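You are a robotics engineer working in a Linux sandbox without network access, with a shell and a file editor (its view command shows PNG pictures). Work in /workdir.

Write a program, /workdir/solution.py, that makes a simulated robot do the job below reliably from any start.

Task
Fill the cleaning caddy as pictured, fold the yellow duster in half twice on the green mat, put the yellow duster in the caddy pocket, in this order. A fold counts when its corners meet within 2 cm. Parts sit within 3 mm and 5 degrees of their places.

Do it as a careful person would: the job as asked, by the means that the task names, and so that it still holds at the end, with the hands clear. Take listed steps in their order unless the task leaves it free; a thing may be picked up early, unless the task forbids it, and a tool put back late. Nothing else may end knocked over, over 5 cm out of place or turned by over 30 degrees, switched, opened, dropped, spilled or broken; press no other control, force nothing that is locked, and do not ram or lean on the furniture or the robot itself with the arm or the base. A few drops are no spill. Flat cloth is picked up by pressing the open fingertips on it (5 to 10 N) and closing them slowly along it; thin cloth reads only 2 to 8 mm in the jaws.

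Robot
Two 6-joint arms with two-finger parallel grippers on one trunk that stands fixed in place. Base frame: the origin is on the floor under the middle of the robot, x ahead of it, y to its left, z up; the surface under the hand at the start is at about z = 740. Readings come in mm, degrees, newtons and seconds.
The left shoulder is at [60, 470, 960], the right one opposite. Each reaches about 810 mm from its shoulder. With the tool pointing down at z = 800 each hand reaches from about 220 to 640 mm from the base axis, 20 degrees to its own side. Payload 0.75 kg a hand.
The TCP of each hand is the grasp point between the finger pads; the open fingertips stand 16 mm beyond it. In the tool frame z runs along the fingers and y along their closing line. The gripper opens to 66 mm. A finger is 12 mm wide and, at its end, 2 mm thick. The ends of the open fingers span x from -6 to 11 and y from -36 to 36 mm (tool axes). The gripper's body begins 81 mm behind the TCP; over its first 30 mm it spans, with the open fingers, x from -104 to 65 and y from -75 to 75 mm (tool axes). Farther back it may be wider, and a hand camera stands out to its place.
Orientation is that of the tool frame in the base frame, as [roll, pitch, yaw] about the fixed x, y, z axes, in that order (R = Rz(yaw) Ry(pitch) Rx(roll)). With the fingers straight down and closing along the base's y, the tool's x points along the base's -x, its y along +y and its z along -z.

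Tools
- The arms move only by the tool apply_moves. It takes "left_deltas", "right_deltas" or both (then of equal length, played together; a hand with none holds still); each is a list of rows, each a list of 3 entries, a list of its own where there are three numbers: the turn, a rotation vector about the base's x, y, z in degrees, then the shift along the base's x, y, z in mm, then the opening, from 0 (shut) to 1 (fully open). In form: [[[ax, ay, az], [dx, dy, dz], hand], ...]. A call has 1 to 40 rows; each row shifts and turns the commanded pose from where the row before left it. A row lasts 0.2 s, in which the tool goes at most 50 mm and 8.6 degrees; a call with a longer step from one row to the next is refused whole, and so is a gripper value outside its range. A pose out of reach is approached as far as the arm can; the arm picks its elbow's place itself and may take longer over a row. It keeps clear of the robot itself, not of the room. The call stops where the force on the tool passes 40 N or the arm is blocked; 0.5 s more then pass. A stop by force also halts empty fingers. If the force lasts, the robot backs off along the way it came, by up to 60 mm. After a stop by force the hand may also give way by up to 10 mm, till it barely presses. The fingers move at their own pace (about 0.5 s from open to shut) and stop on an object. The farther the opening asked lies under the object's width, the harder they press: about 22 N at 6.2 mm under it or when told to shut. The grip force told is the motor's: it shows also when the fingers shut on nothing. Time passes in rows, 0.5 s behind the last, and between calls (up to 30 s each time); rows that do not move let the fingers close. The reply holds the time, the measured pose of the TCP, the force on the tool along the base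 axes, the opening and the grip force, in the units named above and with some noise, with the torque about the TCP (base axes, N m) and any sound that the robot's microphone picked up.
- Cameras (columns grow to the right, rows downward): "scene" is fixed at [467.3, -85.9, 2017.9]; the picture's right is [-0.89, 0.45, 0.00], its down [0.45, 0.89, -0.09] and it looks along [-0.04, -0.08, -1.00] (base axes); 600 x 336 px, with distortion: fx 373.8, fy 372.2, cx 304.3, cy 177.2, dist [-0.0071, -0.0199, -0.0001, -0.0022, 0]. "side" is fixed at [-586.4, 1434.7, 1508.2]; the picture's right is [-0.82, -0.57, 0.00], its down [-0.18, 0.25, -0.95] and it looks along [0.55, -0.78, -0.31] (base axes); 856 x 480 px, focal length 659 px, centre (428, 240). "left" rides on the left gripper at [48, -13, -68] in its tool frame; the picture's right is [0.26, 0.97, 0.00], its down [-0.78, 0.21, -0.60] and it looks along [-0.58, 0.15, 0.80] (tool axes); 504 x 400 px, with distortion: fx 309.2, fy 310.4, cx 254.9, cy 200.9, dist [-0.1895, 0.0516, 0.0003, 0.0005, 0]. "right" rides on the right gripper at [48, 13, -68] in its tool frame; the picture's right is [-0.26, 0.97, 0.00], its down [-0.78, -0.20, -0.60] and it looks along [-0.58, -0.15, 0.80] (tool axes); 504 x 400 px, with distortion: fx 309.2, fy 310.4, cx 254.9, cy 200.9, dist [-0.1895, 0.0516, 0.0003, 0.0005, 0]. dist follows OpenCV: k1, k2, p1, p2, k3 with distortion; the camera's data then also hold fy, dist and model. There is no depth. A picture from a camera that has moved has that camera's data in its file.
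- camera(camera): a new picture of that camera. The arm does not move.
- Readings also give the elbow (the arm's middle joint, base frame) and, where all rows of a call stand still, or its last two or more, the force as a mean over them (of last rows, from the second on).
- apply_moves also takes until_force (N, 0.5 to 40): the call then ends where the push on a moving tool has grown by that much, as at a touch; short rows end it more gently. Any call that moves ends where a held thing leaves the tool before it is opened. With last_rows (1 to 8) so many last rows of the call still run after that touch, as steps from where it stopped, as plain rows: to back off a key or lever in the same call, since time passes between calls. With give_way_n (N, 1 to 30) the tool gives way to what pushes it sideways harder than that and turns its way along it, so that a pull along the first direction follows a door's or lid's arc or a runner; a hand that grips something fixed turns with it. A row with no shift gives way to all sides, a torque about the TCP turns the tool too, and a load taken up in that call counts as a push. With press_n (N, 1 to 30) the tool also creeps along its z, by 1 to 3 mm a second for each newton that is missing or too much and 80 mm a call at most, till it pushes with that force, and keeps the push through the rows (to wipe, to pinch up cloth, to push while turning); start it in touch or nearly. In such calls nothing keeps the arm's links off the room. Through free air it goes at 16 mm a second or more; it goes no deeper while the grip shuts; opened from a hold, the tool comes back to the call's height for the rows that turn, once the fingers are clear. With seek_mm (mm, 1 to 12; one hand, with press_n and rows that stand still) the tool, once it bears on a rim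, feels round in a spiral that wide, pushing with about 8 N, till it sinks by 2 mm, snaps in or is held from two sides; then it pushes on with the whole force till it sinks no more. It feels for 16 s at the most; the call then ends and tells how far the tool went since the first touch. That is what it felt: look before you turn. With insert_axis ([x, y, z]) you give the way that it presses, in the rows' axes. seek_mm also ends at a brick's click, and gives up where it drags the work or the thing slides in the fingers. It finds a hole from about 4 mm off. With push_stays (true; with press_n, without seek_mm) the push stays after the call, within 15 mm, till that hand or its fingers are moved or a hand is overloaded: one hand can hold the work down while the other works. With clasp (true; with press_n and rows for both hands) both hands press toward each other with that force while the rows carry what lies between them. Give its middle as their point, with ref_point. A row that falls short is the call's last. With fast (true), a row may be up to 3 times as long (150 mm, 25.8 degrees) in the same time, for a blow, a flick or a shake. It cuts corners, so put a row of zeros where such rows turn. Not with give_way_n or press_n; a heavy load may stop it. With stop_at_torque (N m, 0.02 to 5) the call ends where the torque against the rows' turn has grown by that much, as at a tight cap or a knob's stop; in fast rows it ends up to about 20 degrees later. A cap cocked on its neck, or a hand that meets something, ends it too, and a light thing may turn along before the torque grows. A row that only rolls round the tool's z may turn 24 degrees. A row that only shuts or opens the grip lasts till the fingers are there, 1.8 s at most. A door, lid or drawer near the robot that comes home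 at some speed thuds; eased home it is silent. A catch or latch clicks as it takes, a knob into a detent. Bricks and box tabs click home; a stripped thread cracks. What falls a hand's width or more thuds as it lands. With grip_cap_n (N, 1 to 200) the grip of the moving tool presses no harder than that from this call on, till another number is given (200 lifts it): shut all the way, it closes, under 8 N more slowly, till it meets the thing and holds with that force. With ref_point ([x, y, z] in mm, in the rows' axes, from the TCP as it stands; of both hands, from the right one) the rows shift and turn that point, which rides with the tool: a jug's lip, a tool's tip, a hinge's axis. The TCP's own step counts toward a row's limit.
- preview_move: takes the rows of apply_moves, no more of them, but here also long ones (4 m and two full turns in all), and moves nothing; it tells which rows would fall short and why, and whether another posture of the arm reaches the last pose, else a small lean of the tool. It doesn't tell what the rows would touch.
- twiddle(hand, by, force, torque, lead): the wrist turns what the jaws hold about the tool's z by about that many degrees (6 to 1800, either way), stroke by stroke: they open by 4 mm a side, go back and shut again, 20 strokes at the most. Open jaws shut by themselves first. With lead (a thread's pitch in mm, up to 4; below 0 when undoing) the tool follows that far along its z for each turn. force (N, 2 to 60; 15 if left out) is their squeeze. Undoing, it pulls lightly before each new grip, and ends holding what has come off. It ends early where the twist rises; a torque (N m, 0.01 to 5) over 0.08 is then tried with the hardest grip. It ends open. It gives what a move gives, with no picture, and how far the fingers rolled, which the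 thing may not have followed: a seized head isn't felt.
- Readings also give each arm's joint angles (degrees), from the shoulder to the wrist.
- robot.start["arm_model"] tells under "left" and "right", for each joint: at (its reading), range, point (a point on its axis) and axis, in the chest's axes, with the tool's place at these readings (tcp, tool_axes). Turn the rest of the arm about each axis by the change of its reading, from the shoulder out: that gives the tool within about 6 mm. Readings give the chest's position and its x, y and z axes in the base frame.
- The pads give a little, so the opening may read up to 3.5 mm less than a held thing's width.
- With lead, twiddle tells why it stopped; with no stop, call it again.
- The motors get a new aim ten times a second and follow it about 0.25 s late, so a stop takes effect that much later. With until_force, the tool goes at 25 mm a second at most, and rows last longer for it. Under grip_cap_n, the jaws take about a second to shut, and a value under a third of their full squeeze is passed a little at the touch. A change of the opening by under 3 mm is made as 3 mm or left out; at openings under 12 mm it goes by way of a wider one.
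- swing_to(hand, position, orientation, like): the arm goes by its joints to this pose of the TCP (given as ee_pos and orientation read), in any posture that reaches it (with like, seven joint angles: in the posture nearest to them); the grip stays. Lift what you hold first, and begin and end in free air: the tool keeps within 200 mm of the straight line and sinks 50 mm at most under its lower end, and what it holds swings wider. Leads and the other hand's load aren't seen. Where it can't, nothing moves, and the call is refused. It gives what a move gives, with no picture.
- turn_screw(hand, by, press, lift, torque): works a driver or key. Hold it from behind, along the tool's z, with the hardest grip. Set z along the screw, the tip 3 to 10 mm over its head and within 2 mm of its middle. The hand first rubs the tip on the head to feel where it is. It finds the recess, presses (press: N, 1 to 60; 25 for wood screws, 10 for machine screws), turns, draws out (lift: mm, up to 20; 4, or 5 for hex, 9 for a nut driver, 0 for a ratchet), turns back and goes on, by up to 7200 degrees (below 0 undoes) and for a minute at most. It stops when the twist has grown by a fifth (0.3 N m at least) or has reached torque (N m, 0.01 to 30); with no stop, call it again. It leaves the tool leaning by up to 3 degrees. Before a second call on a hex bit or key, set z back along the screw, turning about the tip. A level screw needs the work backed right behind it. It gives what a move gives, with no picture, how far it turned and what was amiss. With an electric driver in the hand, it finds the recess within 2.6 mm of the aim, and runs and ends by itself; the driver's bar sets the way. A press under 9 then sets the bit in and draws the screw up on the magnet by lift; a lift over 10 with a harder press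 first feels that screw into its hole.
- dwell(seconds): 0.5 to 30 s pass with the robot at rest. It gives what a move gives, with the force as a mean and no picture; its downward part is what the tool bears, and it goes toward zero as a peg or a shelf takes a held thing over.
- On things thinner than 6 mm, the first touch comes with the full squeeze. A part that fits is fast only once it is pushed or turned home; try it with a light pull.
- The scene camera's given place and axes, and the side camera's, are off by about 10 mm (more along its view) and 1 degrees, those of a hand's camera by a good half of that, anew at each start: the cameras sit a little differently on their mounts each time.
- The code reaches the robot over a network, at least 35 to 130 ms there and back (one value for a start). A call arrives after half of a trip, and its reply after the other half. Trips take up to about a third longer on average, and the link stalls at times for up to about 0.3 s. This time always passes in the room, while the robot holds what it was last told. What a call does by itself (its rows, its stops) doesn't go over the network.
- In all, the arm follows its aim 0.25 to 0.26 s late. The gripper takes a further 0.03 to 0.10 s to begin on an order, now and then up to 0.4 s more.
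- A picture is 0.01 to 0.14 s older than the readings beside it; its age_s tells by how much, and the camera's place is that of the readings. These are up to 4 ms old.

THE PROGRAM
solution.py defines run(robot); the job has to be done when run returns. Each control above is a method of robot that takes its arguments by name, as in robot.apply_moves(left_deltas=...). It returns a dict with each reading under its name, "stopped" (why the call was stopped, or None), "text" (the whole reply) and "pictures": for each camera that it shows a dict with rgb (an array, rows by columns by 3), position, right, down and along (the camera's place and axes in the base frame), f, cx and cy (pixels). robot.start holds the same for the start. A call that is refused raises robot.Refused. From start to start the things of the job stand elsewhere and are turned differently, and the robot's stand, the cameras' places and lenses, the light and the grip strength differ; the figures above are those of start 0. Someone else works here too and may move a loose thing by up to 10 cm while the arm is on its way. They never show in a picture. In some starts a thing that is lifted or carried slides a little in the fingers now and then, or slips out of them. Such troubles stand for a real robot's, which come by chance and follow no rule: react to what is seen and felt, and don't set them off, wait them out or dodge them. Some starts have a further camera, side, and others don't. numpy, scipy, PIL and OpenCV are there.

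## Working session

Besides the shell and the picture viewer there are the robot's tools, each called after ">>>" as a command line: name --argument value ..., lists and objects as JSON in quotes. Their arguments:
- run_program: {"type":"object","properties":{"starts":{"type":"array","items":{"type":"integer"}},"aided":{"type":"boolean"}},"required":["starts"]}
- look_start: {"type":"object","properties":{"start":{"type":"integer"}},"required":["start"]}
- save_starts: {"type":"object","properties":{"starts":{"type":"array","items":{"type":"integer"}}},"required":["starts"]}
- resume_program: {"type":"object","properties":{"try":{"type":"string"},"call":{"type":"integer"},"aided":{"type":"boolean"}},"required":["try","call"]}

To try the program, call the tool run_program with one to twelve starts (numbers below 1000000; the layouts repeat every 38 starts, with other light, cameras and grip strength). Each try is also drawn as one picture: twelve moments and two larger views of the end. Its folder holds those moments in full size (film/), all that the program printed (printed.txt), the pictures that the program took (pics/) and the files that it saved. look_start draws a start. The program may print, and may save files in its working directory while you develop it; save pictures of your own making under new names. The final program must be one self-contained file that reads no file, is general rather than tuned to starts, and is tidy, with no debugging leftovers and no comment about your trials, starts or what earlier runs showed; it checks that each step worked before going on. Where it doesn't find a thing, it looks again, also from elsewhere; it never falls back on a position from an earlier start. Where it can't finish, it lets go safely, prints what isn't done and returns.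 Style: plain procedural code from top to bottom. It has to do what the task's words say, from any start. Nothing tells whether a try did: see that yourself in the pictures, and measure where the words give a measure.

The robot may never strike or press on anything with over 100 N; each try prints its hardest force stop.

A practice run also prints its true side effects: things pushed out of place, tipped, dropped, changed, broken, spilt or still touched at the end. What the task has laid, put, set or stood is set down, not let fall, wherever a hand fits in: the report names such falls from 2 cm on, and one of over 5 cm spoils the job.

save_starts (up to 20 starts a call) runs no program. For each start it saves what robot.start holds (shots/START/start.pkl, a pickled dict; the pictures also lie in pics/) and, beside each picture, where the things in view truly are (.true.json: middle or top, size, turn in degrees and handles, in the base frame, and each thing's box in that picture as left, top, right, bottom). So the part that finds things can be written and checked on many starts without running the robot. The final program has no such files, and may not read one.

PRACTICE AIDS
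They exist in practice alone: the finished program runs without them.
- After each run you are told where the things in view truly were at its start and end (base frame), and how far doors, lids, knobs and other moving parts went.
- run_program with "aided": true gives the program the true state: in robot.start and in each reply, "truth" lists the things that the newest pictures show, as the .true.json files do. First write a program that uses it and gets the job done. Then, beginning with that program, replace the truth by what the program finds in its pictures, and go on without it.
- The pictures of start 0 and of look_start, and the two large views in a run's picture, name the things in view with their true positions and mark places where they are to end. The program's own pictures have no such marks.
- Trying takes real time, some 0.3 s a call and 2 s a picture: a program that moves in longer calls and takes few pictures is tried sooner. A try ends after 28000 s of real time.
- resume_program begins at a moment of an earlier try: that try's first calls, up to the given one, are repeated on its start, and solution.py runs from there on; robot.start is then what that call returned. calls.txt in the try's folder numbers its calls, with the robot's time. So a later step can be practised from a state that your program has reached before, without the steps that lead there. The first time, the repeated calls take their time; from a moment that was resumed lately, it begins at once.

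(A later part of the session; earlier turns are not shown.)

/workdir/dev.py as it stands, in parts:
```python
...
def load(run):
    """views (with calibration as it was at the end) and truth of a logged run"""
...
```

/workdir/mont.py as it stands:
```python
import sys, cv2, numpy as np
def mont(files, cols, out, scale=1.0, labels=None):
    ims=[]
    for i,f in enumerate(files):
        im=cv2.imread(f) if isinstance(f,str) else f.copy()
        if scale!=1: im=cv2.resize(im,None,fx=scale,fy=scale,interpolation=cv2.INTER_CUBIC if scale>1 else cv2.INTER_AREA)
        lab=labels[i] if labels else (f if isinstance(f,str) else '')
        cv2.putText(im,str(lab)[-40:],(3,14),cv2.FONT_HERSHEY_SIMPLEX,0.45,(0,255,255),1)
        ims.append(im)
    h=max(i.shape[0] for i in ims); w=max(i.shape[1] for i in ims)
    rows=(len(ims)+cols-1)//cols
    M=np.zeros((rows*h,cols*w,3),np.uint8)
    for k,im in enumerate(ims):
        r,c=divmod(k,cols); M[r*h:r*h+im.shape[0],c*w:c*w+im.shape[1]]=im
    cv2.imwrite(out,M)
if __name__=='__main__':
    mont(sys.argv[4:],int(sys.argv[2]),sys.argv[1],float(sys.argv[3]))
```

```bash
cd /workdir; cat src/p8_handle.py src/p9_cloth.py src/x_log.py; cat e2.py e4.py
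```

```text
# ---------------------------------------------------------------- handling the parts

# Stages on the way into a hole: the share of the lean that is left and the low edge's offset, both along
# the foot's x and y, and that edge's height over the rim.
ROUND_ENTRY = [((0, 1), (0, -2), 6), ((0, 1), (0, -2), -2), ((0, 1), (0, 1.2), -3.2), ((0, 1), (0, 1.2), -6),
               ((0, .4), (0, .4), -8), ((0, 0), (0, 0), -10)]
BOX_ENTRY = [((1, 1), (-4, -2.2), 6), ((1, 1), (-4, -2.2), -2), ((1, 1), (-2, 1), -2.8), ((1, .4), (0, .6), -5),
             ((1, 0), (2, 0), -6), ((.3, 0), (2, 0), -7.5), ((0, 0), (0, 0), -10)]


def above(bot, hand, tool, gap):
    """The nearest pose over this one at which the hand and its load are well clear of everything."""
    for rise in range(30, 200, 15):
        higher = raised(hand, *tool, tool[0][2] + rise)
        if clearance(hand, *higher, gap, obstacles(bot), bot[hand]['load']) > 22:
            break
    return higher


def withdraw(bot, hand):
    """Lift a hand, gently and straight up at first."""
    here = pose(bot, hand)
    first, last = raised(hand, *here, here[0][2] + 24), above(bot, hand, here, bot[hand]['gap'])
    follow(bot, {hand: line(hand, here, first, 6) + line(hand, first, last, 16) + [inverse(hand, *last)] * 2})


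def note_hold(bot, hand, name, held):
    """Note a part's pose in the hand; its load includes room for the part to slide down."""
    points = held[0] + part_points(name) @ held[1].T
    bot[hand].update(holds=name, held=held, load=np.concatenate([points, points - 12 * pose(bot, hand)[1][2]]))


def note_release(bot, hand):
    bot['last seen'][bot[hand]['holds']] = pose(bot, hand)[0]
    bot[hand].update(holds=None, load=())


def is_gripping(arm):
    return arm['gap'] > max(arm['width'] - 22, 4) and arm['squeeze'] > 2


def in_tool_frame(view):
    return {**view, 'p': view['mount'][0], 'R': view['mount'][1], 'open': np.ones_like(view['rgb'][..., 0])}


def marks_on(name, view, held):
    """A gripped part's exact pose in the hand, and the points on its edges that a picture shows, with their directions.

    A soft part is flattened between the pads.
    """
    part, view = PARTS[name], in_tool_frame(view)
    scale = np.array([1, (view['gap'] + 2) / part['width'] if 'soft' in part else 1, 1])
    points, along = part_edges(part, (view['p'] - held[0]) @ held[1] / scale)
    points, along = held[0] + points * scale @ held[1].T, unit(along * scale) @ held[1].T
    shown = ~meets_fingers(view['p'], points - view['p'], view['gap'], 0)
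    points, along = points[shown], along[shown]
    change = fit_pose([view], lambda eye: (points, along), np.zeros(3), np.eye(3), np.array([.6, 1.2, .5, .6, .3, .6]), (8, 5, 3))[:2]
    points, along, held = change[0] + points @ change[1].T, along @ change[1].T, compose(change, held)
    pixels, _, good, _ = measure_edges(view, points, along, 5, ())
    points = view['p'] + unit(rays(view, pixels) @ view['R'].T) * norm(points - view['p'])[:, None]
    return held, ((points[good] - held[0]) @ held[1], along[good] @ held[1])


def mark_hold(bot, hand):
    held, bot[hand]['marks'] = marks_on(bot[hand]['holds'], look(bot, hand), bot[hand]['held'])
    say('   marks', len(bot[hand]['marks'][0]), held[0] - bot[hand]['held'][0], turn_of(held[1] @ bot[hand]['held'][1].T))  # DEV
    note_hold(bot, hand, bot[hand]['holds'], held)


def fit_hold(marks, views, held, sunk=0.):
    """How well pictures bear out a part in the hand, from 0 to 1, and its pose there.

    It can slide between the pads and swing about them. So much of its foot is hidden.
    """
    centre, shown, best = invert(held)[0], marks[0][:, 2] > sunk - 3, (0, held)
    edges, views = (marks[0][shown] - centre, marks[1][shown]), [in_tool_frame(view) for view in views]
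    guesses = [(0, 0, 4), (0, 0, 9), (0, 0, 16)] + [(slide, swing, 12) for swing in (0, -5, 5, -11, 11, -20, 20, -32, 32)
                                                    for slide in (0, -4, 4, -8, -13, -20)][1:]
    for count, (slide, swing, reach) in enumerate(guesses):
        R = rot_y(swing) @ held[1]
        reaches = [reach] + [r for r in (11, 7, 4, 3, 2) if r < reach]
        p, R, _, share = fit_pose(views, lambda eye: edges, R[:, 2] * slide, R, np.array([3, .3, 3, .3, 4, .3]), reaches)
        foot = p - R @ centre
        best = max(best, (share - min(.006 * norm(foot - held[0]), .08), (foot, R)), key=lambda fit: fit[0])
        if best[0] > (.85 if count < 8 else .75):
            break
    return best


def check_hold(bot, hand, views, sunk=0.):
    """Update how the part sits in the hand: from all these pictures if they agree, else from the last."""
    arm = bot[hand]
    if not is_gripping(arm):
        raise Trouble(f'the {arm["holds"]} is not in the hand')
    share, held = fit_hold(arm['marks'], views[-1:], arm['held'], sunk)
    if len(views) > 1:
        joint = fit_hold(arm['marks'], views, arm['held'], sunk)
        share, held = joint if joint[0] > share - .08 else (share, held)
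    say('   held', arm['holds'], 'gap %.1f' % arm['gap'], held[0] - arm['held'][0], turn_of(held[1] @ arm['held'][1].T), 'share %.2f' % share)  # DEV
    if share > .45:
        note_hold(bot, hand, arm['holds'], held)


def centred(name, held):
    """A part's pose once the pads have pushed it into the middle and squared it up with themselves."""
    p, R = held
    axis = unit(R[:, 2] * [1, 0, 1])
    across = np.array([0., 1., 0.])
    square = np.c_[np.cross(across, axis), across, axis]
    turns = [square @ rot_z(angle) for angle in (0, 90, 180, 270)]
    R_new = max(turns, key=lambda t: np.trace(t.T @ R)) if 'size' in PARTS[name] else square
    height = -p @ R[:, 2]
    return (p + R[:, 2] * height) * [1, 0, 1] - axis * height, R_new


def look_closely(bot, hand, name, R):
    """Bring a part's pose up to date from a near picture; it may have been moved a little, or be gone."""
    old = bot['parts'][name]
    middle = middle_of(name, old)
    view = inspect(bot, hand, middle, R, 175, obstacles(bot), other_parts(bot, name))
    share, bot['parts'][name] = pin_down(bot, name, [view], old)
    if share < .7 and not seek_part(bot, name, [view], middle[:2] - 130, middle[:2] + 130,
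                                    standing_turns(name) if is_standing(old) else lying_turns(name)) and share < .5:
        bot['last seen'][name] = middle
        del bot['parts'][name]
    if name not in bot['parts'] or norm(middle_of(name, bot['parts'][name]) - middle) > 25:
        raise Trouble(f'the {name} is not where it was')


def pick_up(bot, hand, name, grip, tool):
    """Take a part with this grip, from about this pose of the tool."""
    TAG[0] = 'pick ' + name  # DEV
    look_closely(bot, hand, name, tool[1])
    tool = best_reach(hand, name, bot['parts'][name], grip['at'], grip['gap'], obstacles(bot, name))[1]
    if tool is None:
        raise Trouble(f'the {name} has to be taken in another way')
    travel(bot, hand, above(bot, hand, tool, grip['gap']), obstacles(bot), gap=grip['gap'])
    near = raised(hand, *tool, tool[0][2] + 24)
    follow(bot, {hand: line(hand, pose(bot, hand), near, 16) + line(hand, near, tool, 6)})
    say('   first', pose(bot, hand)[0] - tool[0])  # DEV
    settle(bot, hand, *tool, 3)
    say('   grip', hand, name, 'tilt %.0f' % np.degrees(np.arccos(-tool[1][2, 2])), grip['at'][0], 'off', pose(bot, hand)[0] - tool[0])  # DEV
    bot[hand]['width'] = grip['width']
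    set_grip(bot, hand, grip['width'], 3)
    set_grip(bot, hand, 0, 2)
    note_hold(bot, hand, name, centred(name, compose(invert(pose(bot, hand)), bot['parts'].pop(name))))
    if not is_gripping(bot[hand]):
        raise Trouble(f'the fingers missed the {name}')
    mark_hold(bot, hand)
    withdraw(bot, hand)


def tool_for(bot, hand, where):
    """The tool's best pose for having the held part at a pose, or None."""
    arm, end = bot[hand], (where[0] + 4 * UP, where[1])
    return best_reach(hand, arm['holds'], end, invert(arm['held']), arm['width'] + ROOM_TO_LET_GO, obstacles(bot))[1]


def aligned(bot, hand, where):
    """The tool's pose, turned as little as can be, for having the held part at a pose."""
    M = where[1].T @ pose(bot, hand)[1] @ bot[hand]['held'][1]
    angle = np.degrees(np.arctan2(M[1, 0] - M[0, 1], M[0, 0] + M[1, 1]))
    spin = rot_z(180 * np.round(angle / 180) if 'size' in PARTS[bot[hand]['holds']] else angle)
    return compose((where[0], where[1] @ spin), invert(bot[hand]['held']))


def carry_over(bot, hand, where):
    """Carry the held part to well above a pose, and see that it still sits fit to go there; gives the picture."""
    for _ in range(3):
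        tool = tool_for(bot, hand, where)
        if tool is None:
            break
        travel(bot, hand, above(bot, hand, tool, bot[hand]['gap']), obstacles(bot), rest=2)
        view = look(bot, hand)
        check_hold(bot, hand, [view])
        p, R = aligned(bot, hand, (where[0] + 4 * UP, where[1]))
        cost = strain(hand, p, R) + crowding(hand, p, R, bot[hand]['gap'] + ROOM_TO_LET_GO, obstacles(bot))
        if norm((p - tool[0])[:2]) < 12 and cost < np.inf:
            return view
    raise Trouble(f'the {bot[hand]["holds"]} cannot be put there as it is held')


def hover(bot, hand, where, height):
    """Lower the held part to some height over a pose, and take a picture there."""
    path = line(hand, pose(bot, hand), aligned(bot, hand, (where[0] + height * UP, where[1])), 10)
    follow(bot, {hand: path + path[-1:] * 2})
    return look(bot, hand)


def let_go(bot, hand, where, room):
    arm, name = bot[hand], bot[hand]['holds']
    note_release(bot, hand)
    bot['parts'][name] = where
    arm['grip'] = (arm['gap'] - 3) / FULL_OPENING
    set_grip(bot, hand, room + (arm['width'] if 'soft' in PARTS[name] else arm['gap'] + 1), 3)
    withdraw(bot, hand)


def set_down(bot, hand, where):
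    TAG[0] = 'set ' + bot[hand]['holds']  # DEV
    views = [carry_over(bot, hand, where), hover(bot, hand, where, 18)]
    check_hold(bot, hand, views)
    p, R = aligned(bot, hand, where)
    follow(bot, {hand: line(hand, pose(bot, hand), (p + 6 * UP, R), 5) + line(hand, (p + 6 * UP, R), (p - UP, R), 2)})
    say('   set', where[0], 'off', pose(bot, hand)[0] - p, bot[hand]['force'])  # DEV
    let_go(bot, hand, where, ROOM_TO_GRIP)


def way_in(bot, rim):
    """Poses of the right tool that ease its part into a hole, from an upright pose at the rim.

    It comes down leaning, with the low edge or corner of its foot well inside the hole, slides on till that
    meets the wall, and straightens up.
    """
    arm, best = bot['right'], (-np.inf, None)
    part, solids = PARTS[arm['holds']], other_parts(bot, arm['holds'])
    points = arm['held'][0] + part_points(arm['holds']) @ arm['held'][1].T
    slopes = np.degrees(np.arcsin(np.minimum(np.array([6., 2.3]) / part['foot'], .19)))
    for side in [(-1, -1), (-1, 1), (1, -1), (1, 1)] if 'size' in part else [rot_z(a)[:2, 0] for a in range(0, 360, 30)]:
        frame, signs = (rim[1], np.array(side)) if 'size' in part else (rim[1] @ rot_z(heading(side) - 90), np.array([0, 1]))
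        low, poses = np.r_[signs * part['foot'], 0], []
        for shares, ahead, up in BOX_ENTRY if 'size' in part else ROUND_ENTRY:
            pitch, roll = signs * slopes * shares
            lean = frame @ rot_y(pitch) @ turn([-roll, 0, 0])
            foot = rim[0] + frame @ (low + np.r_[signs * ahead, up]) - lean @ low
            poses.append(compose((foot, lean @ frame.T @ rim[1]), invert(arm['held'])))
        free = min(clearance('right', *tool, arm['gap'], solids, points) for tool in poses[:4])
        towards_camera = unit(frame @ low) @ poses[-1][1][:, 0]
        merit = min(free, 10) + min(joint_room('right', *poses[0]), 6) + (2 * towards_camera if 'size' in part else abs(towards_camera))
        best = max(best, (merit, poses), key=lambda option: option[0])
    return best[1]


def enter(bot, offset):
    """Try to get the right hand's part down into its hole, aiming off by an offset; tells whether it went in."""
    arm, home = bot['right'], seat(bot['caddy'], bot['right']['holds'])
    p, R = aligned(bot, 'right', home)
    over, *below = way_in(bot, compose((p + HOLE_DEPTH * UP + offset, R), arm['held']))
    move(bot, 'right', *over, 4)
    bias = (pose(bot, 'right')[0] - over[0]) * [.4, .4, 0]
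    log = [pose(bot, 'right')[0] - over[0]]  # DEV
    for goal, turned in below:
        move(bot, 'right', goal - bias, turned, 1.5)
        log.append(np.r_[pose(bot, 'right')[0] - goal, arm['force'][2]])  # DEV
        if pose(bot, 'right')[0][2] - goal[2] + arm['force'][2] / 4 > 3.6:
            say('   STUCK', offset[:2], *log)  # DEV
            return False
    say('   IN', offset[:2], *log)  # DEV
    fingertips = np.min(finger_points(arm['gap']) @ R[2])
    move(bot, 'right', at_height((p + offset + pose(bot, 'right')[0]) / 2, max(p[2] - 1, home[0][2] + HOLE_DEPTH + 1 - fingertips)), R, 3)
    say('   down', pose(bot, 'right')[0] - p, arm['force'])  # DEV
    check_hold(bot, 'right', [look(bot, 'right')], HOLE_DEPTH + 3)
    return is_seated(compose(pose(bot, 'right'), arm['held']), home, 7)


def is_seated(where, home, within):
    say('   seated?', where[0] - home[0], 'tilt %.1f' % np.degrees(np.arccos(min(1, where[1][:, 2] @ home[1][:, 2]))))  # DEV
    return norm(where[0] - home[0]) < within and where[1][:, 2] @ home[1][:, 2] > np.cos(np.radians(within))


def is_in_its_hole(bot, name):
    """Look at a part's hole, if need be from two more sides."""
    home, blockers = seat(bot['caddy'], name), other_parts(bot, name) + caddy_solids(bot['caddy'])
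    target = middle_of(name, home) + 15 * UP
    for roll in (None, -50, 50):
        view = look(bot, 'right') if roll is None else inspect(
            bot, 'right', target, facing('right', target, 0, roll), 190, obstacles(bot), other_parts(bot, name))
        p, R, in_sight, share = fit_part(name, [view], *home, blockers, [2, 2, 2, 1, 1, 1], (10, 7, 4, 2))
        say('   check', name, 'n %d share %.2f' % (in_sight, share))  # DEV
        if in_sight > 20 and share > .55 and is_seated((p, R), home, 6):
            return True
    return False


def insert(bot):
    """Put the right hand's part into its hole, with new pictures for each try."""
    name = bot['right']['holds']
    TAG[0] = 'insert ' + name  # DEV
    for attempt in range(8):
        views = [carry_over(bot, 'right', seat(bot['caddy'], name))]
        if not check_caddy(bot, views[0]) and attempt % 3 == 0 or attempt == 4:
            find_caddy(bot)
            continue
        views.append(hover(bot, 'right', seat(bot['caddy'], name), HOLE_DEPTH + 13))
        check_hold(bot, 'right', views)
        check_caddy(bot, views[1])
        if enter(bot, rot_z(137 * attempt)[:, 0] * 1.5 * (attempt > 1)):
            let_go(bot, 'right', seat(bot['caddy'], name), ROOM_TO_LET_GO)
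            say('   END', name, truth_of(name))  # DEV
            if not is_in_its_hole(bot, name):
                del bot['parts'][name]
                raise Trouble(f'the {name} is not in its hole')
            bot['filled'].append(name)
            return
        withdraw(bot, 'right')
    raise Trouble(f'the {name} does not go into its hole')


def advance(bot, name):
    """Take a part to its hole, or if the right hand can't do that well, to a place from which it can."""
    if name not in bot['parts']:
        find_again(bot, name)
    start = bot['parts'][name]
    cost, grip, tool, _ = plan_carry(bot, 'right', name, start, [(0, seat(bot['caddy'], name))], {})
    hand, end = 'right', None
    for lying in (False, True):
        if cost > (1e3 if lying else 5):
            ends = meeting_places(bot, name, lying)
            for carrier in HANDS:
                plan = plan_carry(bot, carrier, name, start, ends, {})
                if plan[0] + 1 < cost:
                    hand, (cost, grip, tool, end) = carrier, plan
    if grip is None:
        raise Trouble(f'there is no way to take the {name}')
    pick_up(bot, hand, name, grip, tool)
    if end is None:
        insert(bot)
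    else:
        set_down(bot, hand, end)


def put_aside(bot, hand):
    """Set a part down on a free place: upright if its hold allows, else lying."""
    for lying in (False, True):
        for _, where in meeting_places(bot, bot[hand]['holds'], lying):
            if tool_for(bot, hand, where):
                make_way(bot, hand, obstacles(bot))
                return set_down(bot, hand, where)
    raise Trouble(f'there is no place for the {bot[hand]["holds"]}')


def empty_hands(bot):
    """After a mishap: lift the hands clear, and set down what they still hold."""
    for hand in HANDS:
        if bot[hand]['holds'] and not is_gripping(bot[hand]):
            note_release(bot, hand)
        if not bot[hand]['holds']:
            set_grip(bot, hand, max(bot[hand]['gap'], bot[hand]['width']) + ROOM_TO_LET_GO)
        if clearance(hand, *pose(bot, hand), bot[hand]['gap'], obstacles(bot) + unexplored(bot), bot[hand]['load']) < 10:
            withdraw(bot, hand)
        if bot[hand]['holds']:
            put_aside(bot, hand)


def stow(bot, name):
    """Get a part into its hole, whatever mishaps there are on the way; tells whether that worked."""
    say('==', name)  # DEV
    mishap = False
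    for _ in range(12):
        try:
            if mishap:
                empty_hands(bot)
            advance(bot, name)
            mishap = False
        except Trouble as trouble:
            print(f'{trouble}; trying again')
            say('TROUBLE', trouble)  # DEV
            mishap = True
        if name in bot['filled']:
            return True
    return False


# ---------------------------------------------------------------- handling the duster

def fingertip(R):
    """The middle between the fingertips' lowest points, in the tool frame."""
    return np.array([2.5 + 6 * np.clip(-4 * R[2, 0], -1, 1), 0, 16])


def touching(point, R):
    return point - R @ fingertip(R), R


def cloth_poses(bot, hand, point, across, gap):
    """Poses, the best first, with both fingertips level at a point and closing along a direction."""
    found = []
    for towards in heading(across) + np.array([-90, 90]):
        for tilt in range(-20, 52, 3):
            tool = touching(point, tool_frame(towards, tilt))
            room, free = joint_room(hand, *tool), clearance(hand, tool[0] + 12 * UP, tool[1], gap, obstacles(bot))
            if room > 2 and free > 3:
                found.append((abs(tilt) / 10 + 20 / room + 10 / free + (inverse(hand, *tool)[5] / 120) ** 2, tool))
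    return [tool for _, tool in sorted(found, key=lambda option: option[0])]


def press(bot, shifts, gaps, force=6.):
    """Play rows of shifts and openings while the hands press down."""
    deltas = {hand + '_deltas': [[[0, 0, 0], np.array(shift, float).tolist(), gap / FULL_OPENING]
                                 for shift, gap in zip(shifts[hand], gaps)] for hand in shifts}
    note_readings(bot, bot['robot'].apply_moves(**deltas, press_n=force, insert_axis=[0, 0, -1]))
    for hand in shifts:
        bot[hand]['grip'] = gaps[-1] / FULL_OPENING


# ---- development harness (not part of the final program)
import pickle, traceback, time
LOG = []
TRUTH = {}
np.set_printoptions(precision=1, suppress=True, linewidth=200)


class Spy:
    def __init__(self, robot):
        self.robot, self.start, self.Refused, self.clock, self.n = robot, robot.start, robot.Refused, 0, 0
        TRUTH.update({t['name']: t for t in robot.start.get('truth', [])})

    def __getattr__(self, name):
        def call(**kw):
            r = getattr(self.robot, name)(**kw)
            self.n += 1
            for t in r.get('truth', []):
                o = TRUTH.get(t['name'])
                if o and 'centre' in t and t['name'] in (*PARTS, 'cleaning caddy', 'yellow duster') and BOT and t['name'] not in TAG[0]:
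                    if norm(np.subtract(t['centre'], o['centre'])) > 4:
                        say('!! MOVED', t['name'], o['centre'], t['centre'], t.get('tilt'), 'during', name, TAG[0])
            TRUTH.update({t['name']: t for t in r.get('truth', [])})
            self.clock = r.get('clock', self.clock)
            e = dict(call=name, n=self.n, kw=kw, reply={k: v for k, v in r.items() if k != 'text'}, clock=self.clock, tag=TAG[0])
            if BOT:
                e['bot'] = {h: {k: np.copy(v) for k, v in BOT[0][h].items() if k in ('aim', 'errors', 'gap', 'lead')} for h in HANDS}
                e['mat'] = BOT[0].get('mat')
                e['state'] = pickle.dumps({k: v for k, v in BOT[0].items() if k not in ('robot', 'ground')})
            LOG.append(e)
            return r
        return call


TAG, BOT, OFFSET = [''], [], [0]
import os
START = int(os.getcwd().split('start')[-1].split('_')[0]) if 'start' in os.getcwd() else -1


def say(*a):
    with open('say.txt', 'a') as f:
        print('[%d %.0fs]' % (BOT[0]['robot'].n, BOT[0]['robot'].clock), *a, file=f)


def run(robot):
    bot = wake(Spy(robot))
    BOT.append(bot)
    try:
        experiment(bot)
    except Exception:
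        say(traceback.format_exc())
        print(traceback.format_exc()[-400:])
    finally:
        pickle.dump({k: v for k, v in bot.items() if k != 'robot'}, open('bot.pkl', 'wb'))
        pickle.dump(LOG, open('log.pkl', 'wb'))


def truth_off(bot, name, p):
    if name not in TRUTH or 'green mat' not in TRUTH:
        return ''
    c = at_height(bot['mat'], 0) + rot_z(bot['mat'][2]) @ (np.array(TRUTH[name]['centre'], float) - at_height(TRUTH['green mat']['top'], 0))
    return 'TRUTH %s tilt %s' % (np.round((p - c)[:2], 1), TRUTH[name].get('tilt'))


def truth_of(name):
    t = TRUTH.get(name)
    return t and (t['centre'], t.get('tilt'), 'caddy', TRUTH['cleaning caddy']['centre'])


def load_state(bot, run, call):
    entry = [e for e in pickle.load(open(f'/workdir/runs/{run}/log.pkl', 'rb')) if e['n'] == call][0]
    old = pickle.load(open(f'/workdir/runs/{run}/bot.pkl', 'rb'))
    bot.update(pickle.loads(entry['state']))
    if 'ground' in old:
        bot['ground'] = old['ground']
    note_readings(bot, bot['robot'].start)
    bot['robot'].n = call
def experiment(bot):
    get_bearings(bot)
    for name in PARTS:
        if not stow(bot, name):
            print('FAILED', name); break
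    park(bot, HANDS, obstacles(bot))
    look(bot, 'scene')
    print('calls', bot['robot'].n)
def experiment(bot):
    load_state(bot, '013_start2', 305)
    r = bot['robot']
    still = lambda g, n: [[[0, 0, 0], [0, 0, 0], g]] * n
    for cap in (200, 12, 8, 200):
        a = r.apply_moves(left_deltas=still(46 / 66, 2), grip_cap_n=cap)
        for i in range(3):
            a = r.apply_moves(left_deltas=still(0., 2))
            say(cap, a['left_opening'], a['left_grip_force'], a['stopped'], a['clock'], truth_of('dust blower'))
        note_readings(bot, a)
        look(bot, 'left')
        for g in (40, 46, 52, 60):
            a = r.apply_moves(left_deltas=still(g / 66, 2))
            say('open', g, a['left_opening'], a['left_grip_force'], a['stopped'], truth_of('dust blower'))
```

View /workdir/start0/pics/000_scene.png

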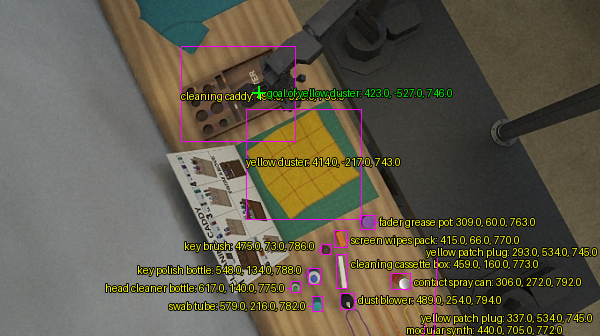

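```bash
cd /workdir; ls runs; ls runs/006*; cat dev.py; cat t_plan.py; cat t_cl.py; cat b3.py
```

```text
003_start0
004_start0
005_start41
005_start49
005_start66
005_start97
006_start24
007_start24
008_start0
008_start12
008_start18
008_start21
008_start26
008_start3
009_start0
009_start12
009_start21
009_start3
010_start21
010_start3
011_start0
011_start12
011_start2
011_start21
011_start23
011_start3
011_start31
011_start33
012_start2
012_start21
012_start31
012_start33
013_start2
013_start21
013_start31
014_start2
015_start2
015_start21
015_start31
015_start33
calls.txt
film
film.png
log.pkl
pics
printed.txt
solution.py
"""offline helpers: exec the src parts into one namespace"""
import glob,pickle,json,sys,numpy as np,cv2
np.set_printoptions(precision=2,suppress=True,linewidth=200)
for f in sorted(glob.glob('/workdir/src/p*.py')): exec(compile(open(f).read(),f,'exec'),globals())
from mont import mont
def fakebot():
    return {'gains':{},**{h:dict(errors=0*ERROR_SPREAD,gap=66.) for h in HANDS}}
def bgr(v): return np.clip(v['rgb'][...,::-1],0,255).astype(np.uint8).copy()
def dots(im,uv,col=(0,0,255),s=1,r=1):
    for u in np.asarray(uv).reshape(-1,2):
        if np.all(np.abs(u)<3000): cv2.circle(im,(int(round((u[0]+.5)*s*16-8)),int(round((u[1]+.5)*s*16-8))),int(r*16),col,-1,cv2.LINE_AA,4)
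    return im
def shot(s,cam='scene'):
    st=pickle.load(open(f'/workdir/shots/{s}/start.pkl','rb'))
    T={}
    for c in ('scene','left','right','side'):
        try:
            for t in json.load(open(f'/workdir/shots/{s}/pics/000_{c}.true.json'))['things']: T[t['name']]=t
        except FileNotFoundError: pass
    return (view_of(fakebot(),cam,st['pictures'][cam]) if cam in st['pictures'] else None),T
def load(run):
    """views (with calibration as it was at the end) and truth of a logged run"""
    L=pickle.load(open(f'/workdir/runs/{run}/log.pkl','rb')); bot=fakebot(); V=[]; T={}
    for e in L:
        if 'bot' in e:
            for h in HANDS: bot[h]['errors']=np.r_[e['bot'][h]['errors'],np.zeros(5)][:17]
            bot['mat']=e['mat']
    for e in L:
        for t in e['reply'].get('truth',[]): T.setdefault(t['name'],t)
        if e['call']=='camera':
            c=e['kw']['camera']
            for h in HANDS: bot[h]['gap']=float(e['bot'][h]['gap'])
            v=view_of(bot,c,e['reply']['pictures'][c]); v['tag']=e['tag']; v['n']=e['n']; v['truth']={t['name']:t for t in e['reply'].get('truth',[])}; V.append(v)
    return bot,V,T,L
def load8(s):
    """run 008 recalibrated with the present code (cached)"""
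    import os
    bot,V,T,L=load(f'008_start{s}'); f=f'/workdir/v/cal8_{s}.pkl'
    if not os.path.exists(f):
        calibrate(bot,[v for v in V if v['tag']=='mat'],bot['mat']); pickle.dump(bot,open(f,'wb'))
    bot=pickle.load(open(f,'rb')); bot['gains']={}
    for v in V:
        if v['camera'] in HANDS: place_camera(v,bot[v['camera']]['errors'])
    return bot,V,T
NAMES=['contact spray can','key polish bottle','swab tube','key brush','head cleaner bottle','fader grease pot','dust blower','cleaning cassette box','screen wipes pack']
def to_cal(bot,T,c):
    """truth point -> calibrated frame"""
    return at_height(bot['mat'],0)+rot_z(bot['mat'][2])@(np.array(c,float)-at_height(T['green mat']['top'],0))
def views9(run,tags=None):
    """views of a logged run with the state at the time"""
    L=pickle.load(open(f'/workdir/runs/{run}/log.pkl','rb')); V=[]; last=None
    for e in L:
        if e['call']=='camera' and (tags is None or e['tag'].startswith(tags)):
            bot=pickle.loads(e['state']); c=e['kw']['camera']
            v=view_of(bot,c,e['reply']['pictures'][c]); v.update(tag=e['tag'],n=e['n'],bot=bot,truth={t['name']:t for t in e['reply'].get('truth',[])}); V.append(v)
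    return V
def say(*a): pass
def truth_off(*a): return ''
TAG=['']
def truth_of(*a): return ''
from dev import *
import time
ORDER=list(PARTS)
def world(s):
    v,T=shot(s); bot=fakebot(); bot['mat']=np.r_[T['green mat']['top'][:2],0]; k=T['cleaning caddy']
    bot['caddy']=(np.array(k['centre'])+[0,0,13],rot_z(k['yaw']))
    bot['parts']={n:(at_height(T[n]['centre'],T[n]['foot_top_z'][0]),rot_z(T[n]['yaw']*('size' in PARTS[n]))) for n in ORDER}
    align_scene_camera(bot,v); bot['leaflet']=fit_leaflet([v],behind_mat(bot['mat'])); find_ground(bot,v)
    return bot,T
def tl(t): return 'x' if t is None else '%d'%round(np.degrees(np.arccos(-t[1][2,2])))
if __name__=='__main__':
  for s in map(int,sys.argv[1:]):
    bot,T=world(s); o='%2d'%s; t=time.time()
    for n in ORDER:
        st=seat(bot['caddy'],n); d=plan_carry(bot,'right',n,bot['parts'][n],[(0,st)]); c=plan_carry(bot,'left',n,bot['parts'][n],meeting_places(bot,n))
        o+=' |%s'%n.split()[1][:3]+(' R%s'%tl(d[2]) if d[0]<c[0]+1 else ' x' if c[1] is None else ' %s%s %.0f'%(tl(c[2]),'TMC'[int(c[3][0][2]-740)//2],c[0]))
        bot['parts'][n]=st
    print(o,'%.0fs'%(time.time()-t),flush=True)
from dev import *
from t_plan import world
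def tl(t): return 'x' if not t else '%d'%round(np.degrees(np.arccos(-t[0][1][2,2])))
for s in range(38):
    bot,T=world(s); C=np.array(T['yellow duster']['own_corners']); C[:,2]=743; mid=C.mean(0)
    parts=bot['parts']; bot['parts']={n:seat(bot['caddy'],n) for n in PARTS}
    o='%2d '%s; S=[x for n in parts for x in part_solids(n,*parts[n])]; fr=99
    for h,a,b in (('left',3,0),('right',2,1)):
        d=unit(C[a]-mid); P=cloth_poses(bot,h,C[a]-10*d,d,40); d2=unit(C[b]-mid); Q=cloth_poses(bot,h,C[b]-10*d2,d2,30); Q2=cloth_poses(bot,h,C[b]-10*d2,C[b]-C[a],30)
        o+=' %s %d:%s -> %d:%s/%s'%(h[0],norm((C[a]-SHOULDER[h])[:2]),tl(P),norm((C[b]-SHOULDER[h])[:2]),tl(Q),tl(Q2))
        for X in (P,Q,Q2):
            if X: fr=min(fr,clearance(h,*X[0],40,S))
    L=C[0]*.75+C[3]*.25; R=C[1]*.75+C[2]*.25
    o+=' | fold2 %d:%s/%s -> %d:%s'%(norm((L-SHOULDER['right'])[:2]),tl(cloth_poses(bot,'right',L,L-R,40)),tl(cloth_poses(bot,'right',L,C[3]-C[0],40)),norm((R-SHOULDER['right'])[:2]),tl(cloth_poses(bot,'right',R,L-R,40)))
    print(o,'| parts %.0f'%fr,'caddy',bot['caddy'][0][:2].round(),round(T['cleaning caddy']['yaw']),'mid',mid[:2].round())
def body(robot,go,snap,T,cmd,last,op,rows):
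    def duster():
        r=snap('scene'); t=[t for t in r['truth'] if t['name']=='yellow duster'][0]; print({k:v for k,v in t.items() if k not in('name','box','corners')}); return np.array(t['own_corners'])
    def both(path,**kw):
        rw={'left':[],'right':[]}
        for step in path:
            for h in rw:
                p,R=step[h]
                rw[h].append([list(Rot.from_matrix(R@cmd[h][1].T).as_rotvec(degrees=True)),list(p-cmd[h][0]),op[h]]); cmd[h]=[p,R]
        r=robot.apply_moves(left_deltas=rw['left'],right_deltas=rw['right'],**kw); last['r']=r
        print('both',[(r[h+'_ee_pos'],np.round(cmd[h][0]),r[h+'_opening'],r[h+'_wrist_force']) for h in rw],r['stopped'])
    def show(h,r): print(h,r[h+'_ee_pos'],r[h+'_orientation'],r[h+'_wrist_force'],r[h+'_opening'],r[h+'_grip_force'],r['stopped'],r['clock'],r['text'].split('\n')[0:1],[l for l in r['text'].split('\n') if ':' not in l])
    c=duster()
    u=(c[3]-c[0]+c[2]-c[1])/2; u/=np.linalg.norm(u); v=np.array([-u[1],u[0],0]); az=np.degrees(np.arctan2(u[1],u[0]))
    P={'left':c[0]+u*15-v*35,'right':c[1]+u*15+v*35}; Q={'left':c[3]-u*15-v*35,'right':c[2]-u*15+v*35}
    for h in P:
        go(h,P[h]+[0,0,200],tool(az,0)); go(h,P[h]+[0,0,30],tool(az,0),0.8); snap(h)
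        z=[[[0,0,0],[0,0,0],0.8]]
        r=robot.apply_moves(**{h+'_deltas':z*10},press_n=6); show(h,r)
        r=robot.apply_moves(**{h+'_deltas':[[[0,0,0],[0,0,0],o] for o in np.linspace(.75,0,12)]+[[[0,0,0],[0,0,0],0]]*2},press_n=6); show(h,r); last['r']=r
        op[h]=0; snap(h); snap('side'); duster()
        cmd[h][0]=np.array(r[h+'_ee_pos'])
    S={h:cmd[h][0].copy() for h in P}
    def at(t):
        a=np.pi*t
        return {h:(S[h]+(Q[h]-P[h])*(1-np.cos(a))/2+[0,0,105*np.sin(a)+10*t],tool(az,40*t)) for h in P}
    for k in range(4):
        both([at(t) for t in np.linspace(k/4,(k+1)/4,8)[1:]]); snap('side'); duster()
    op['left']=op['right']=.6
    both([at(1)]*4); snap('side'); duster()
    both([{h:(at(1)[h][0]+[0,0,z],at(1)[h][1]) for h in P} for z in np.linspace(10,150,10)]); snap('side'); duster(); snap('left'); snap('right')
    go('right',[350,-450,950],tool(0,0)); go('left',[350,450,1000],tool(0,0)); snap('side'); duster()
```

View /workdir/runs/006_start24/film.png

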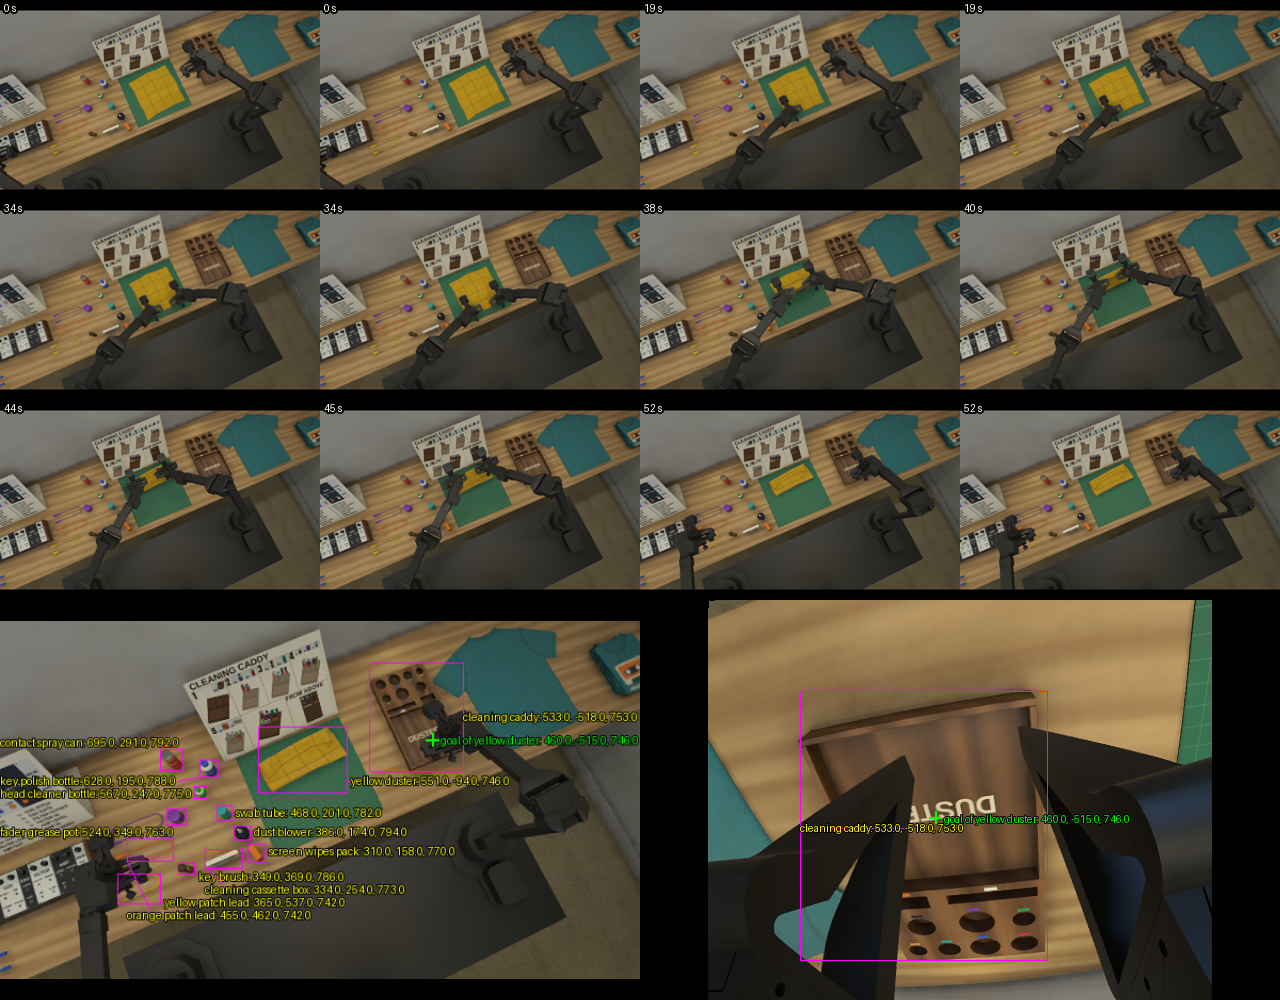

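```bash
cd /workdir; cut -c1-420 runs/006_start24/printed.txt | head -40; ls runs/006_start24/pics | head -60 | tr '\n' ' '; cat mont.py; python3 -c "
import json
for t in json.load(open('shots/24/pics/000_scene.true.json'))['things']:
    if 'duster' in t['name'] or 'mat' in t['name']: print(t)
"
```

```text
{'centre': [457.0, -100.0, 743.0], 'top_z': 745.0, 'own_corners': [[298.0, 31.0, 743.0], [324.0, -249.0, 744.0], [607.0, -227.0, 743.0], [581.0, 53.0, 743.0]], 'lies_open': 1.0}
left [316.  -3. 943.] err [-0.7  1.9 -2.8] [61.9, 40.5, 0.0, 51.4, -1.0, 89.5, 66.0] [-4.8, 8.2, -1.0] 66.0 None clock 4.6
left [316.  -3. 773.] err [-1.2  0.   2.9] [62.1, 50.4, 0.0, 65.2, -1.0, 65.3, 66.6] [0.7, -1.0, 1.6] 53.0 None clock 6.2
left [315.2, -4.7, 760.7] [179.4, 0.9, -175.6] [-1.5, 1.9, 10.3] 52.4 0.3 None 8.8 ['clock: 8.8'] []
left [316.4, -3.7, 760.5] [179.3, 0.9, -175.5] [-2.7, 5.9, 8.8] 2.4 7.6 None 19.1 ['clock: 19.1'] []
{'centre': [454.0, -95.0, 743.0], 'top_z': 757.0, 'own_corners': [[301.0, 6.0, 742.0], [315.0, -236.0, 744.0], [599.0, -226.0, 743.0], [579.0, 55.0, 743.0]], 'lies_open': 1.0}
right [ 336. -213.  944.] err [-0.4 -1.2  4.5] [42.9, 6.4, 0.0, 103.8, -0.1, 69.3, 38.4] [0.7, 0.7, 3.0] 66.0 None clock 20.8
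right [ 336. -213.  774.] err [-1.  -0.8  5.7] [43.0, 24.6, 0.0, 115.0, 0.0, 39.6, 38.3] [1.0, 0.7, 2.7] 53.0 None clock 22.4
right [336.2, -212.7, 760.5] [179.3, 0.9, -175.0] [-2.6, -3.0, 13.9] 52.8 0.1 None 25.0 ['clock: 25.0'] []
right [334.6, -207.8, 760.6] [178.9, 1.1, -175.3] [-2.2, 2.2, 9.5] 8.6 32.7 None 33.5 ['clock: 33.5'] []
{'centre': [450.0, -98.0, 744.0], 'top_z': 757.0, 'own_corners': [[301.0, 5.0, 742.0], [315.0, -213.0, 743.0], [593.0, -230.0, 743.0], [577.0, 51.0, 743.0]], 'lies_open': 0.97}
both [([342.4, -1.2, 814.9], array([353.,  -1., 837.]), 2.4, [2.1, -8.1, -2.9]), ([362.2, -207.0, 821.9], array([ 372., -205.,  837.]), 8.6, [-0.4, 5.1, -5.1])] None
{'centre': [457.0, -99.0, 761.0], 'top_z': 820.0, 'own_corners': [[331.0, 6.0, 784.0], [346.0, -213.0, 803.0], [593.0, -232.0, 743.0], [576.0, 49.0, 743.0]], 'lies_open': 0.88}
both [([435.7, 3.9, 861.1], array([443.,   6., 871.]), 2.4, [-2.8, 1.5, 0.5]), ([454.3, -200.6, 862.3], array([ 461., -198.,  870.]), 8.6, [-4.7, -1.1, 2.2])] None
{'centre': [492.0, -97.0, 780.0], 'top_z': 863.0, 'own_corners': [[429.0, 12.0, 829.0], [443.0, -206.0, 841.0], [594.0, -232.0, 743.0], [576.0, 49.0, 743.0]], 'lies_open': 0.55}
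both [([523.5, 10.4, 830.6], array([532.,  13., 842.]), 2.4, [-8.5, 9.3, 0.8]), ([542.9, -193.7, 831.8], array([ 551., -191.,  842.]), 8.4, [-5.5, -2.5, 2.0])] None
{'centre': [541.0, -93.0, 768.0], 'top_z': 835.0, 'own_corners': [[523.0, 20.0, 798.0], [534.0, -198.0, 809.0], [594.0, -232.0, 743.0], [576.0, 49.0, 743.0]], 'lies_open': 0.38}
both [([549.2, 11.9, 807.9], array([569.,  16., 771.]), 2.4, [1.0, -3.1, 2.4]), ([573.8, -191.6, 793.6], array([ 588., -188.,  770.]), 8.4, [-4.1, -1.7, 3.3])] None
{'centre': [551.0, -92.0, 757.0], 'top_z': 814.0, 'own_corners': [[551.0, 23.0, 775.0], [567.0, -194.0, 770.0], [594.0, -232.0, 743.0], [576.0, 49.0, 743.0]], 'lies_open': 0.4}
both [([553.2, 17.0, 805.4], array([569.,  16., 771.]), 39.4, [-3.2, 4.6, 1.7]), ([578.3, -195.9, 794.0], array([ 588., -188.,  770.]), 39.6, [-2.5, -1.0, 2.0])] None
{'centre': [551.0, -94.0, 746.0], 'top_z': 763.0, 'own_corners': [[523.0, 34.0, 748.0], [562.0, -220.0, 746.0], [594.0, -232.0, 743.0], [576.0, 49.0, 743.0]], 'lies_open': 0.44}
both [([551.7, 20.0, 880.3], array([569.,  16., 921.]), 39.4, [-2.1, 3.1, 1.0]), ([576.0, -197.6, 862.9], array([ 588., -188.,  920.]), 39.6, [0.7, -0.2, -4.0])] None
{'centre': [551.0, -94.0, 746.0], 'top_z': 763.0, 'own_corners': [[523.0, 34.0, 748.0], [562.0, -220.0, 746.0], [594.0, -232.0, 743.0], [576.0, 49.0, 743.0]], 'lies_open': 0.44}
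right [ 350 -450  950] err [ -4.8  -5.8 -35.3] [2.3, -3.7, 0.0, 123.5, 0.8, 64.4, 1.8] [6.4, 0.6, -1.2] 39.6 None clock 48.4
left [ 350  450 1000] err [-13.5   0.6 -32.2] [4.3, -8.7, 0.0, 117.9, -0.3, 76.4, 4.2] [4.7, 0.2, -0.9] 39.4 None clock 52.1
{'centre': [551.0, -94.0, 746.0], 'top_z': 763.0, 'own_corners': [[523.0, 34.0, 748.0], [562.0, -220.0, 746.0], [594.0, -232.0, 743.0], [576.0, 49.0, 743.0]], 'lies_open': 0.44}
000_left.json 000_left.png 000_right.json 000_right.png 000_scene.json 000_scene.png 000_side.json 000_side.png 001_scene.json 001_scene.png 005_left.json 005_left.png 009_left.json 009_left.png 010_side.json 010_side.png 011_scene.json 011_scene.png 014_right.json 014_right.png 019_right.json 019_right.png 020_side.json 020_side.png 021_scene.json 021_scene.png 023_side.json 023_side.png 024_scene.json 024_scene.png 026_side.json 026_side.png 027_scene.json 027_scene.png 029_side.json 029_side.png 030_scene.json 030_scene.png 032_side.json 032_side.png 033_scene.json 033_scene.png 035_side.json 035_side.png 036_scene.json 036_scene.png 038_side.json 038_side.png 039_scene.json 039_scene.png 040_left.json 040_left.png 041_right.json 041_right.png 045_side.json 045_side.png 046_scene.json 046_scene.png import sys, cv2, numpy as np
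def mont(files, cols, out, scale=1.0, labels=None):
    ims=[]
    for i,f in enumerate(files):
        im=cv2.imread(f) if isinstance(f,str) else f.copy()
        if scale!=1: im=cv2.resize(im,None,fx=scale,fy=scale,interpolation=cv2.INTER_CUBIC if scale>1 else cv2.INTER_AREA)
        lab=labels[i] if labels else (f if isinstance(f,str) else '')
        cv2.putText(im,str(lab)[-40:],(3,14),cv2.FONT_HERSHEY_SIMPLEX,0.45,(0,255,255),1)
        ims.append(im)
    h=max(i.shape[0] for i in ims); w=max(i.shape[1] for i in ims)
    rows=(len(ims)+cols-1)//cols
    M=np.zeros((rows*h,cols*w,3),np.uint8)
    for k,im in enumerate(ims):
        r,c=divmod(k,cols); M[r*h:r*h+im.shape[0],c*w:c*w+im.shape[1]]=im
    cv2.imwrite(out,M)
if __name__=='__main__':
    mont(sys.argv[4:],int(sys.argv[2]),sys.argv[1],float(sys.argv[3]))
{'name': 'yellow duster', 'centre': [457.0, -100.0, 743.0], 'corners': [[298.0, 31.0, 743.0], [324.0, -249.0, 744.0], [607.0, -227.0, 743.0], [581.0, 53.0, 743.0]], 'top_z': 745.0, 'own_corners': [[298.0, 31.0, 743.0], [324.0, -249.0, 744.0], [607.0, -227.0, 743.0], [581.0, 53.0, 743.0]], 'lies_open': 1.0, 'box': [241, 102, 348, 207]}
{'name': 'green mat', 'top': [460.0, -85.0, 742.0], 'size': [380.0, 360.0], 'yaw': -90.0}
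```

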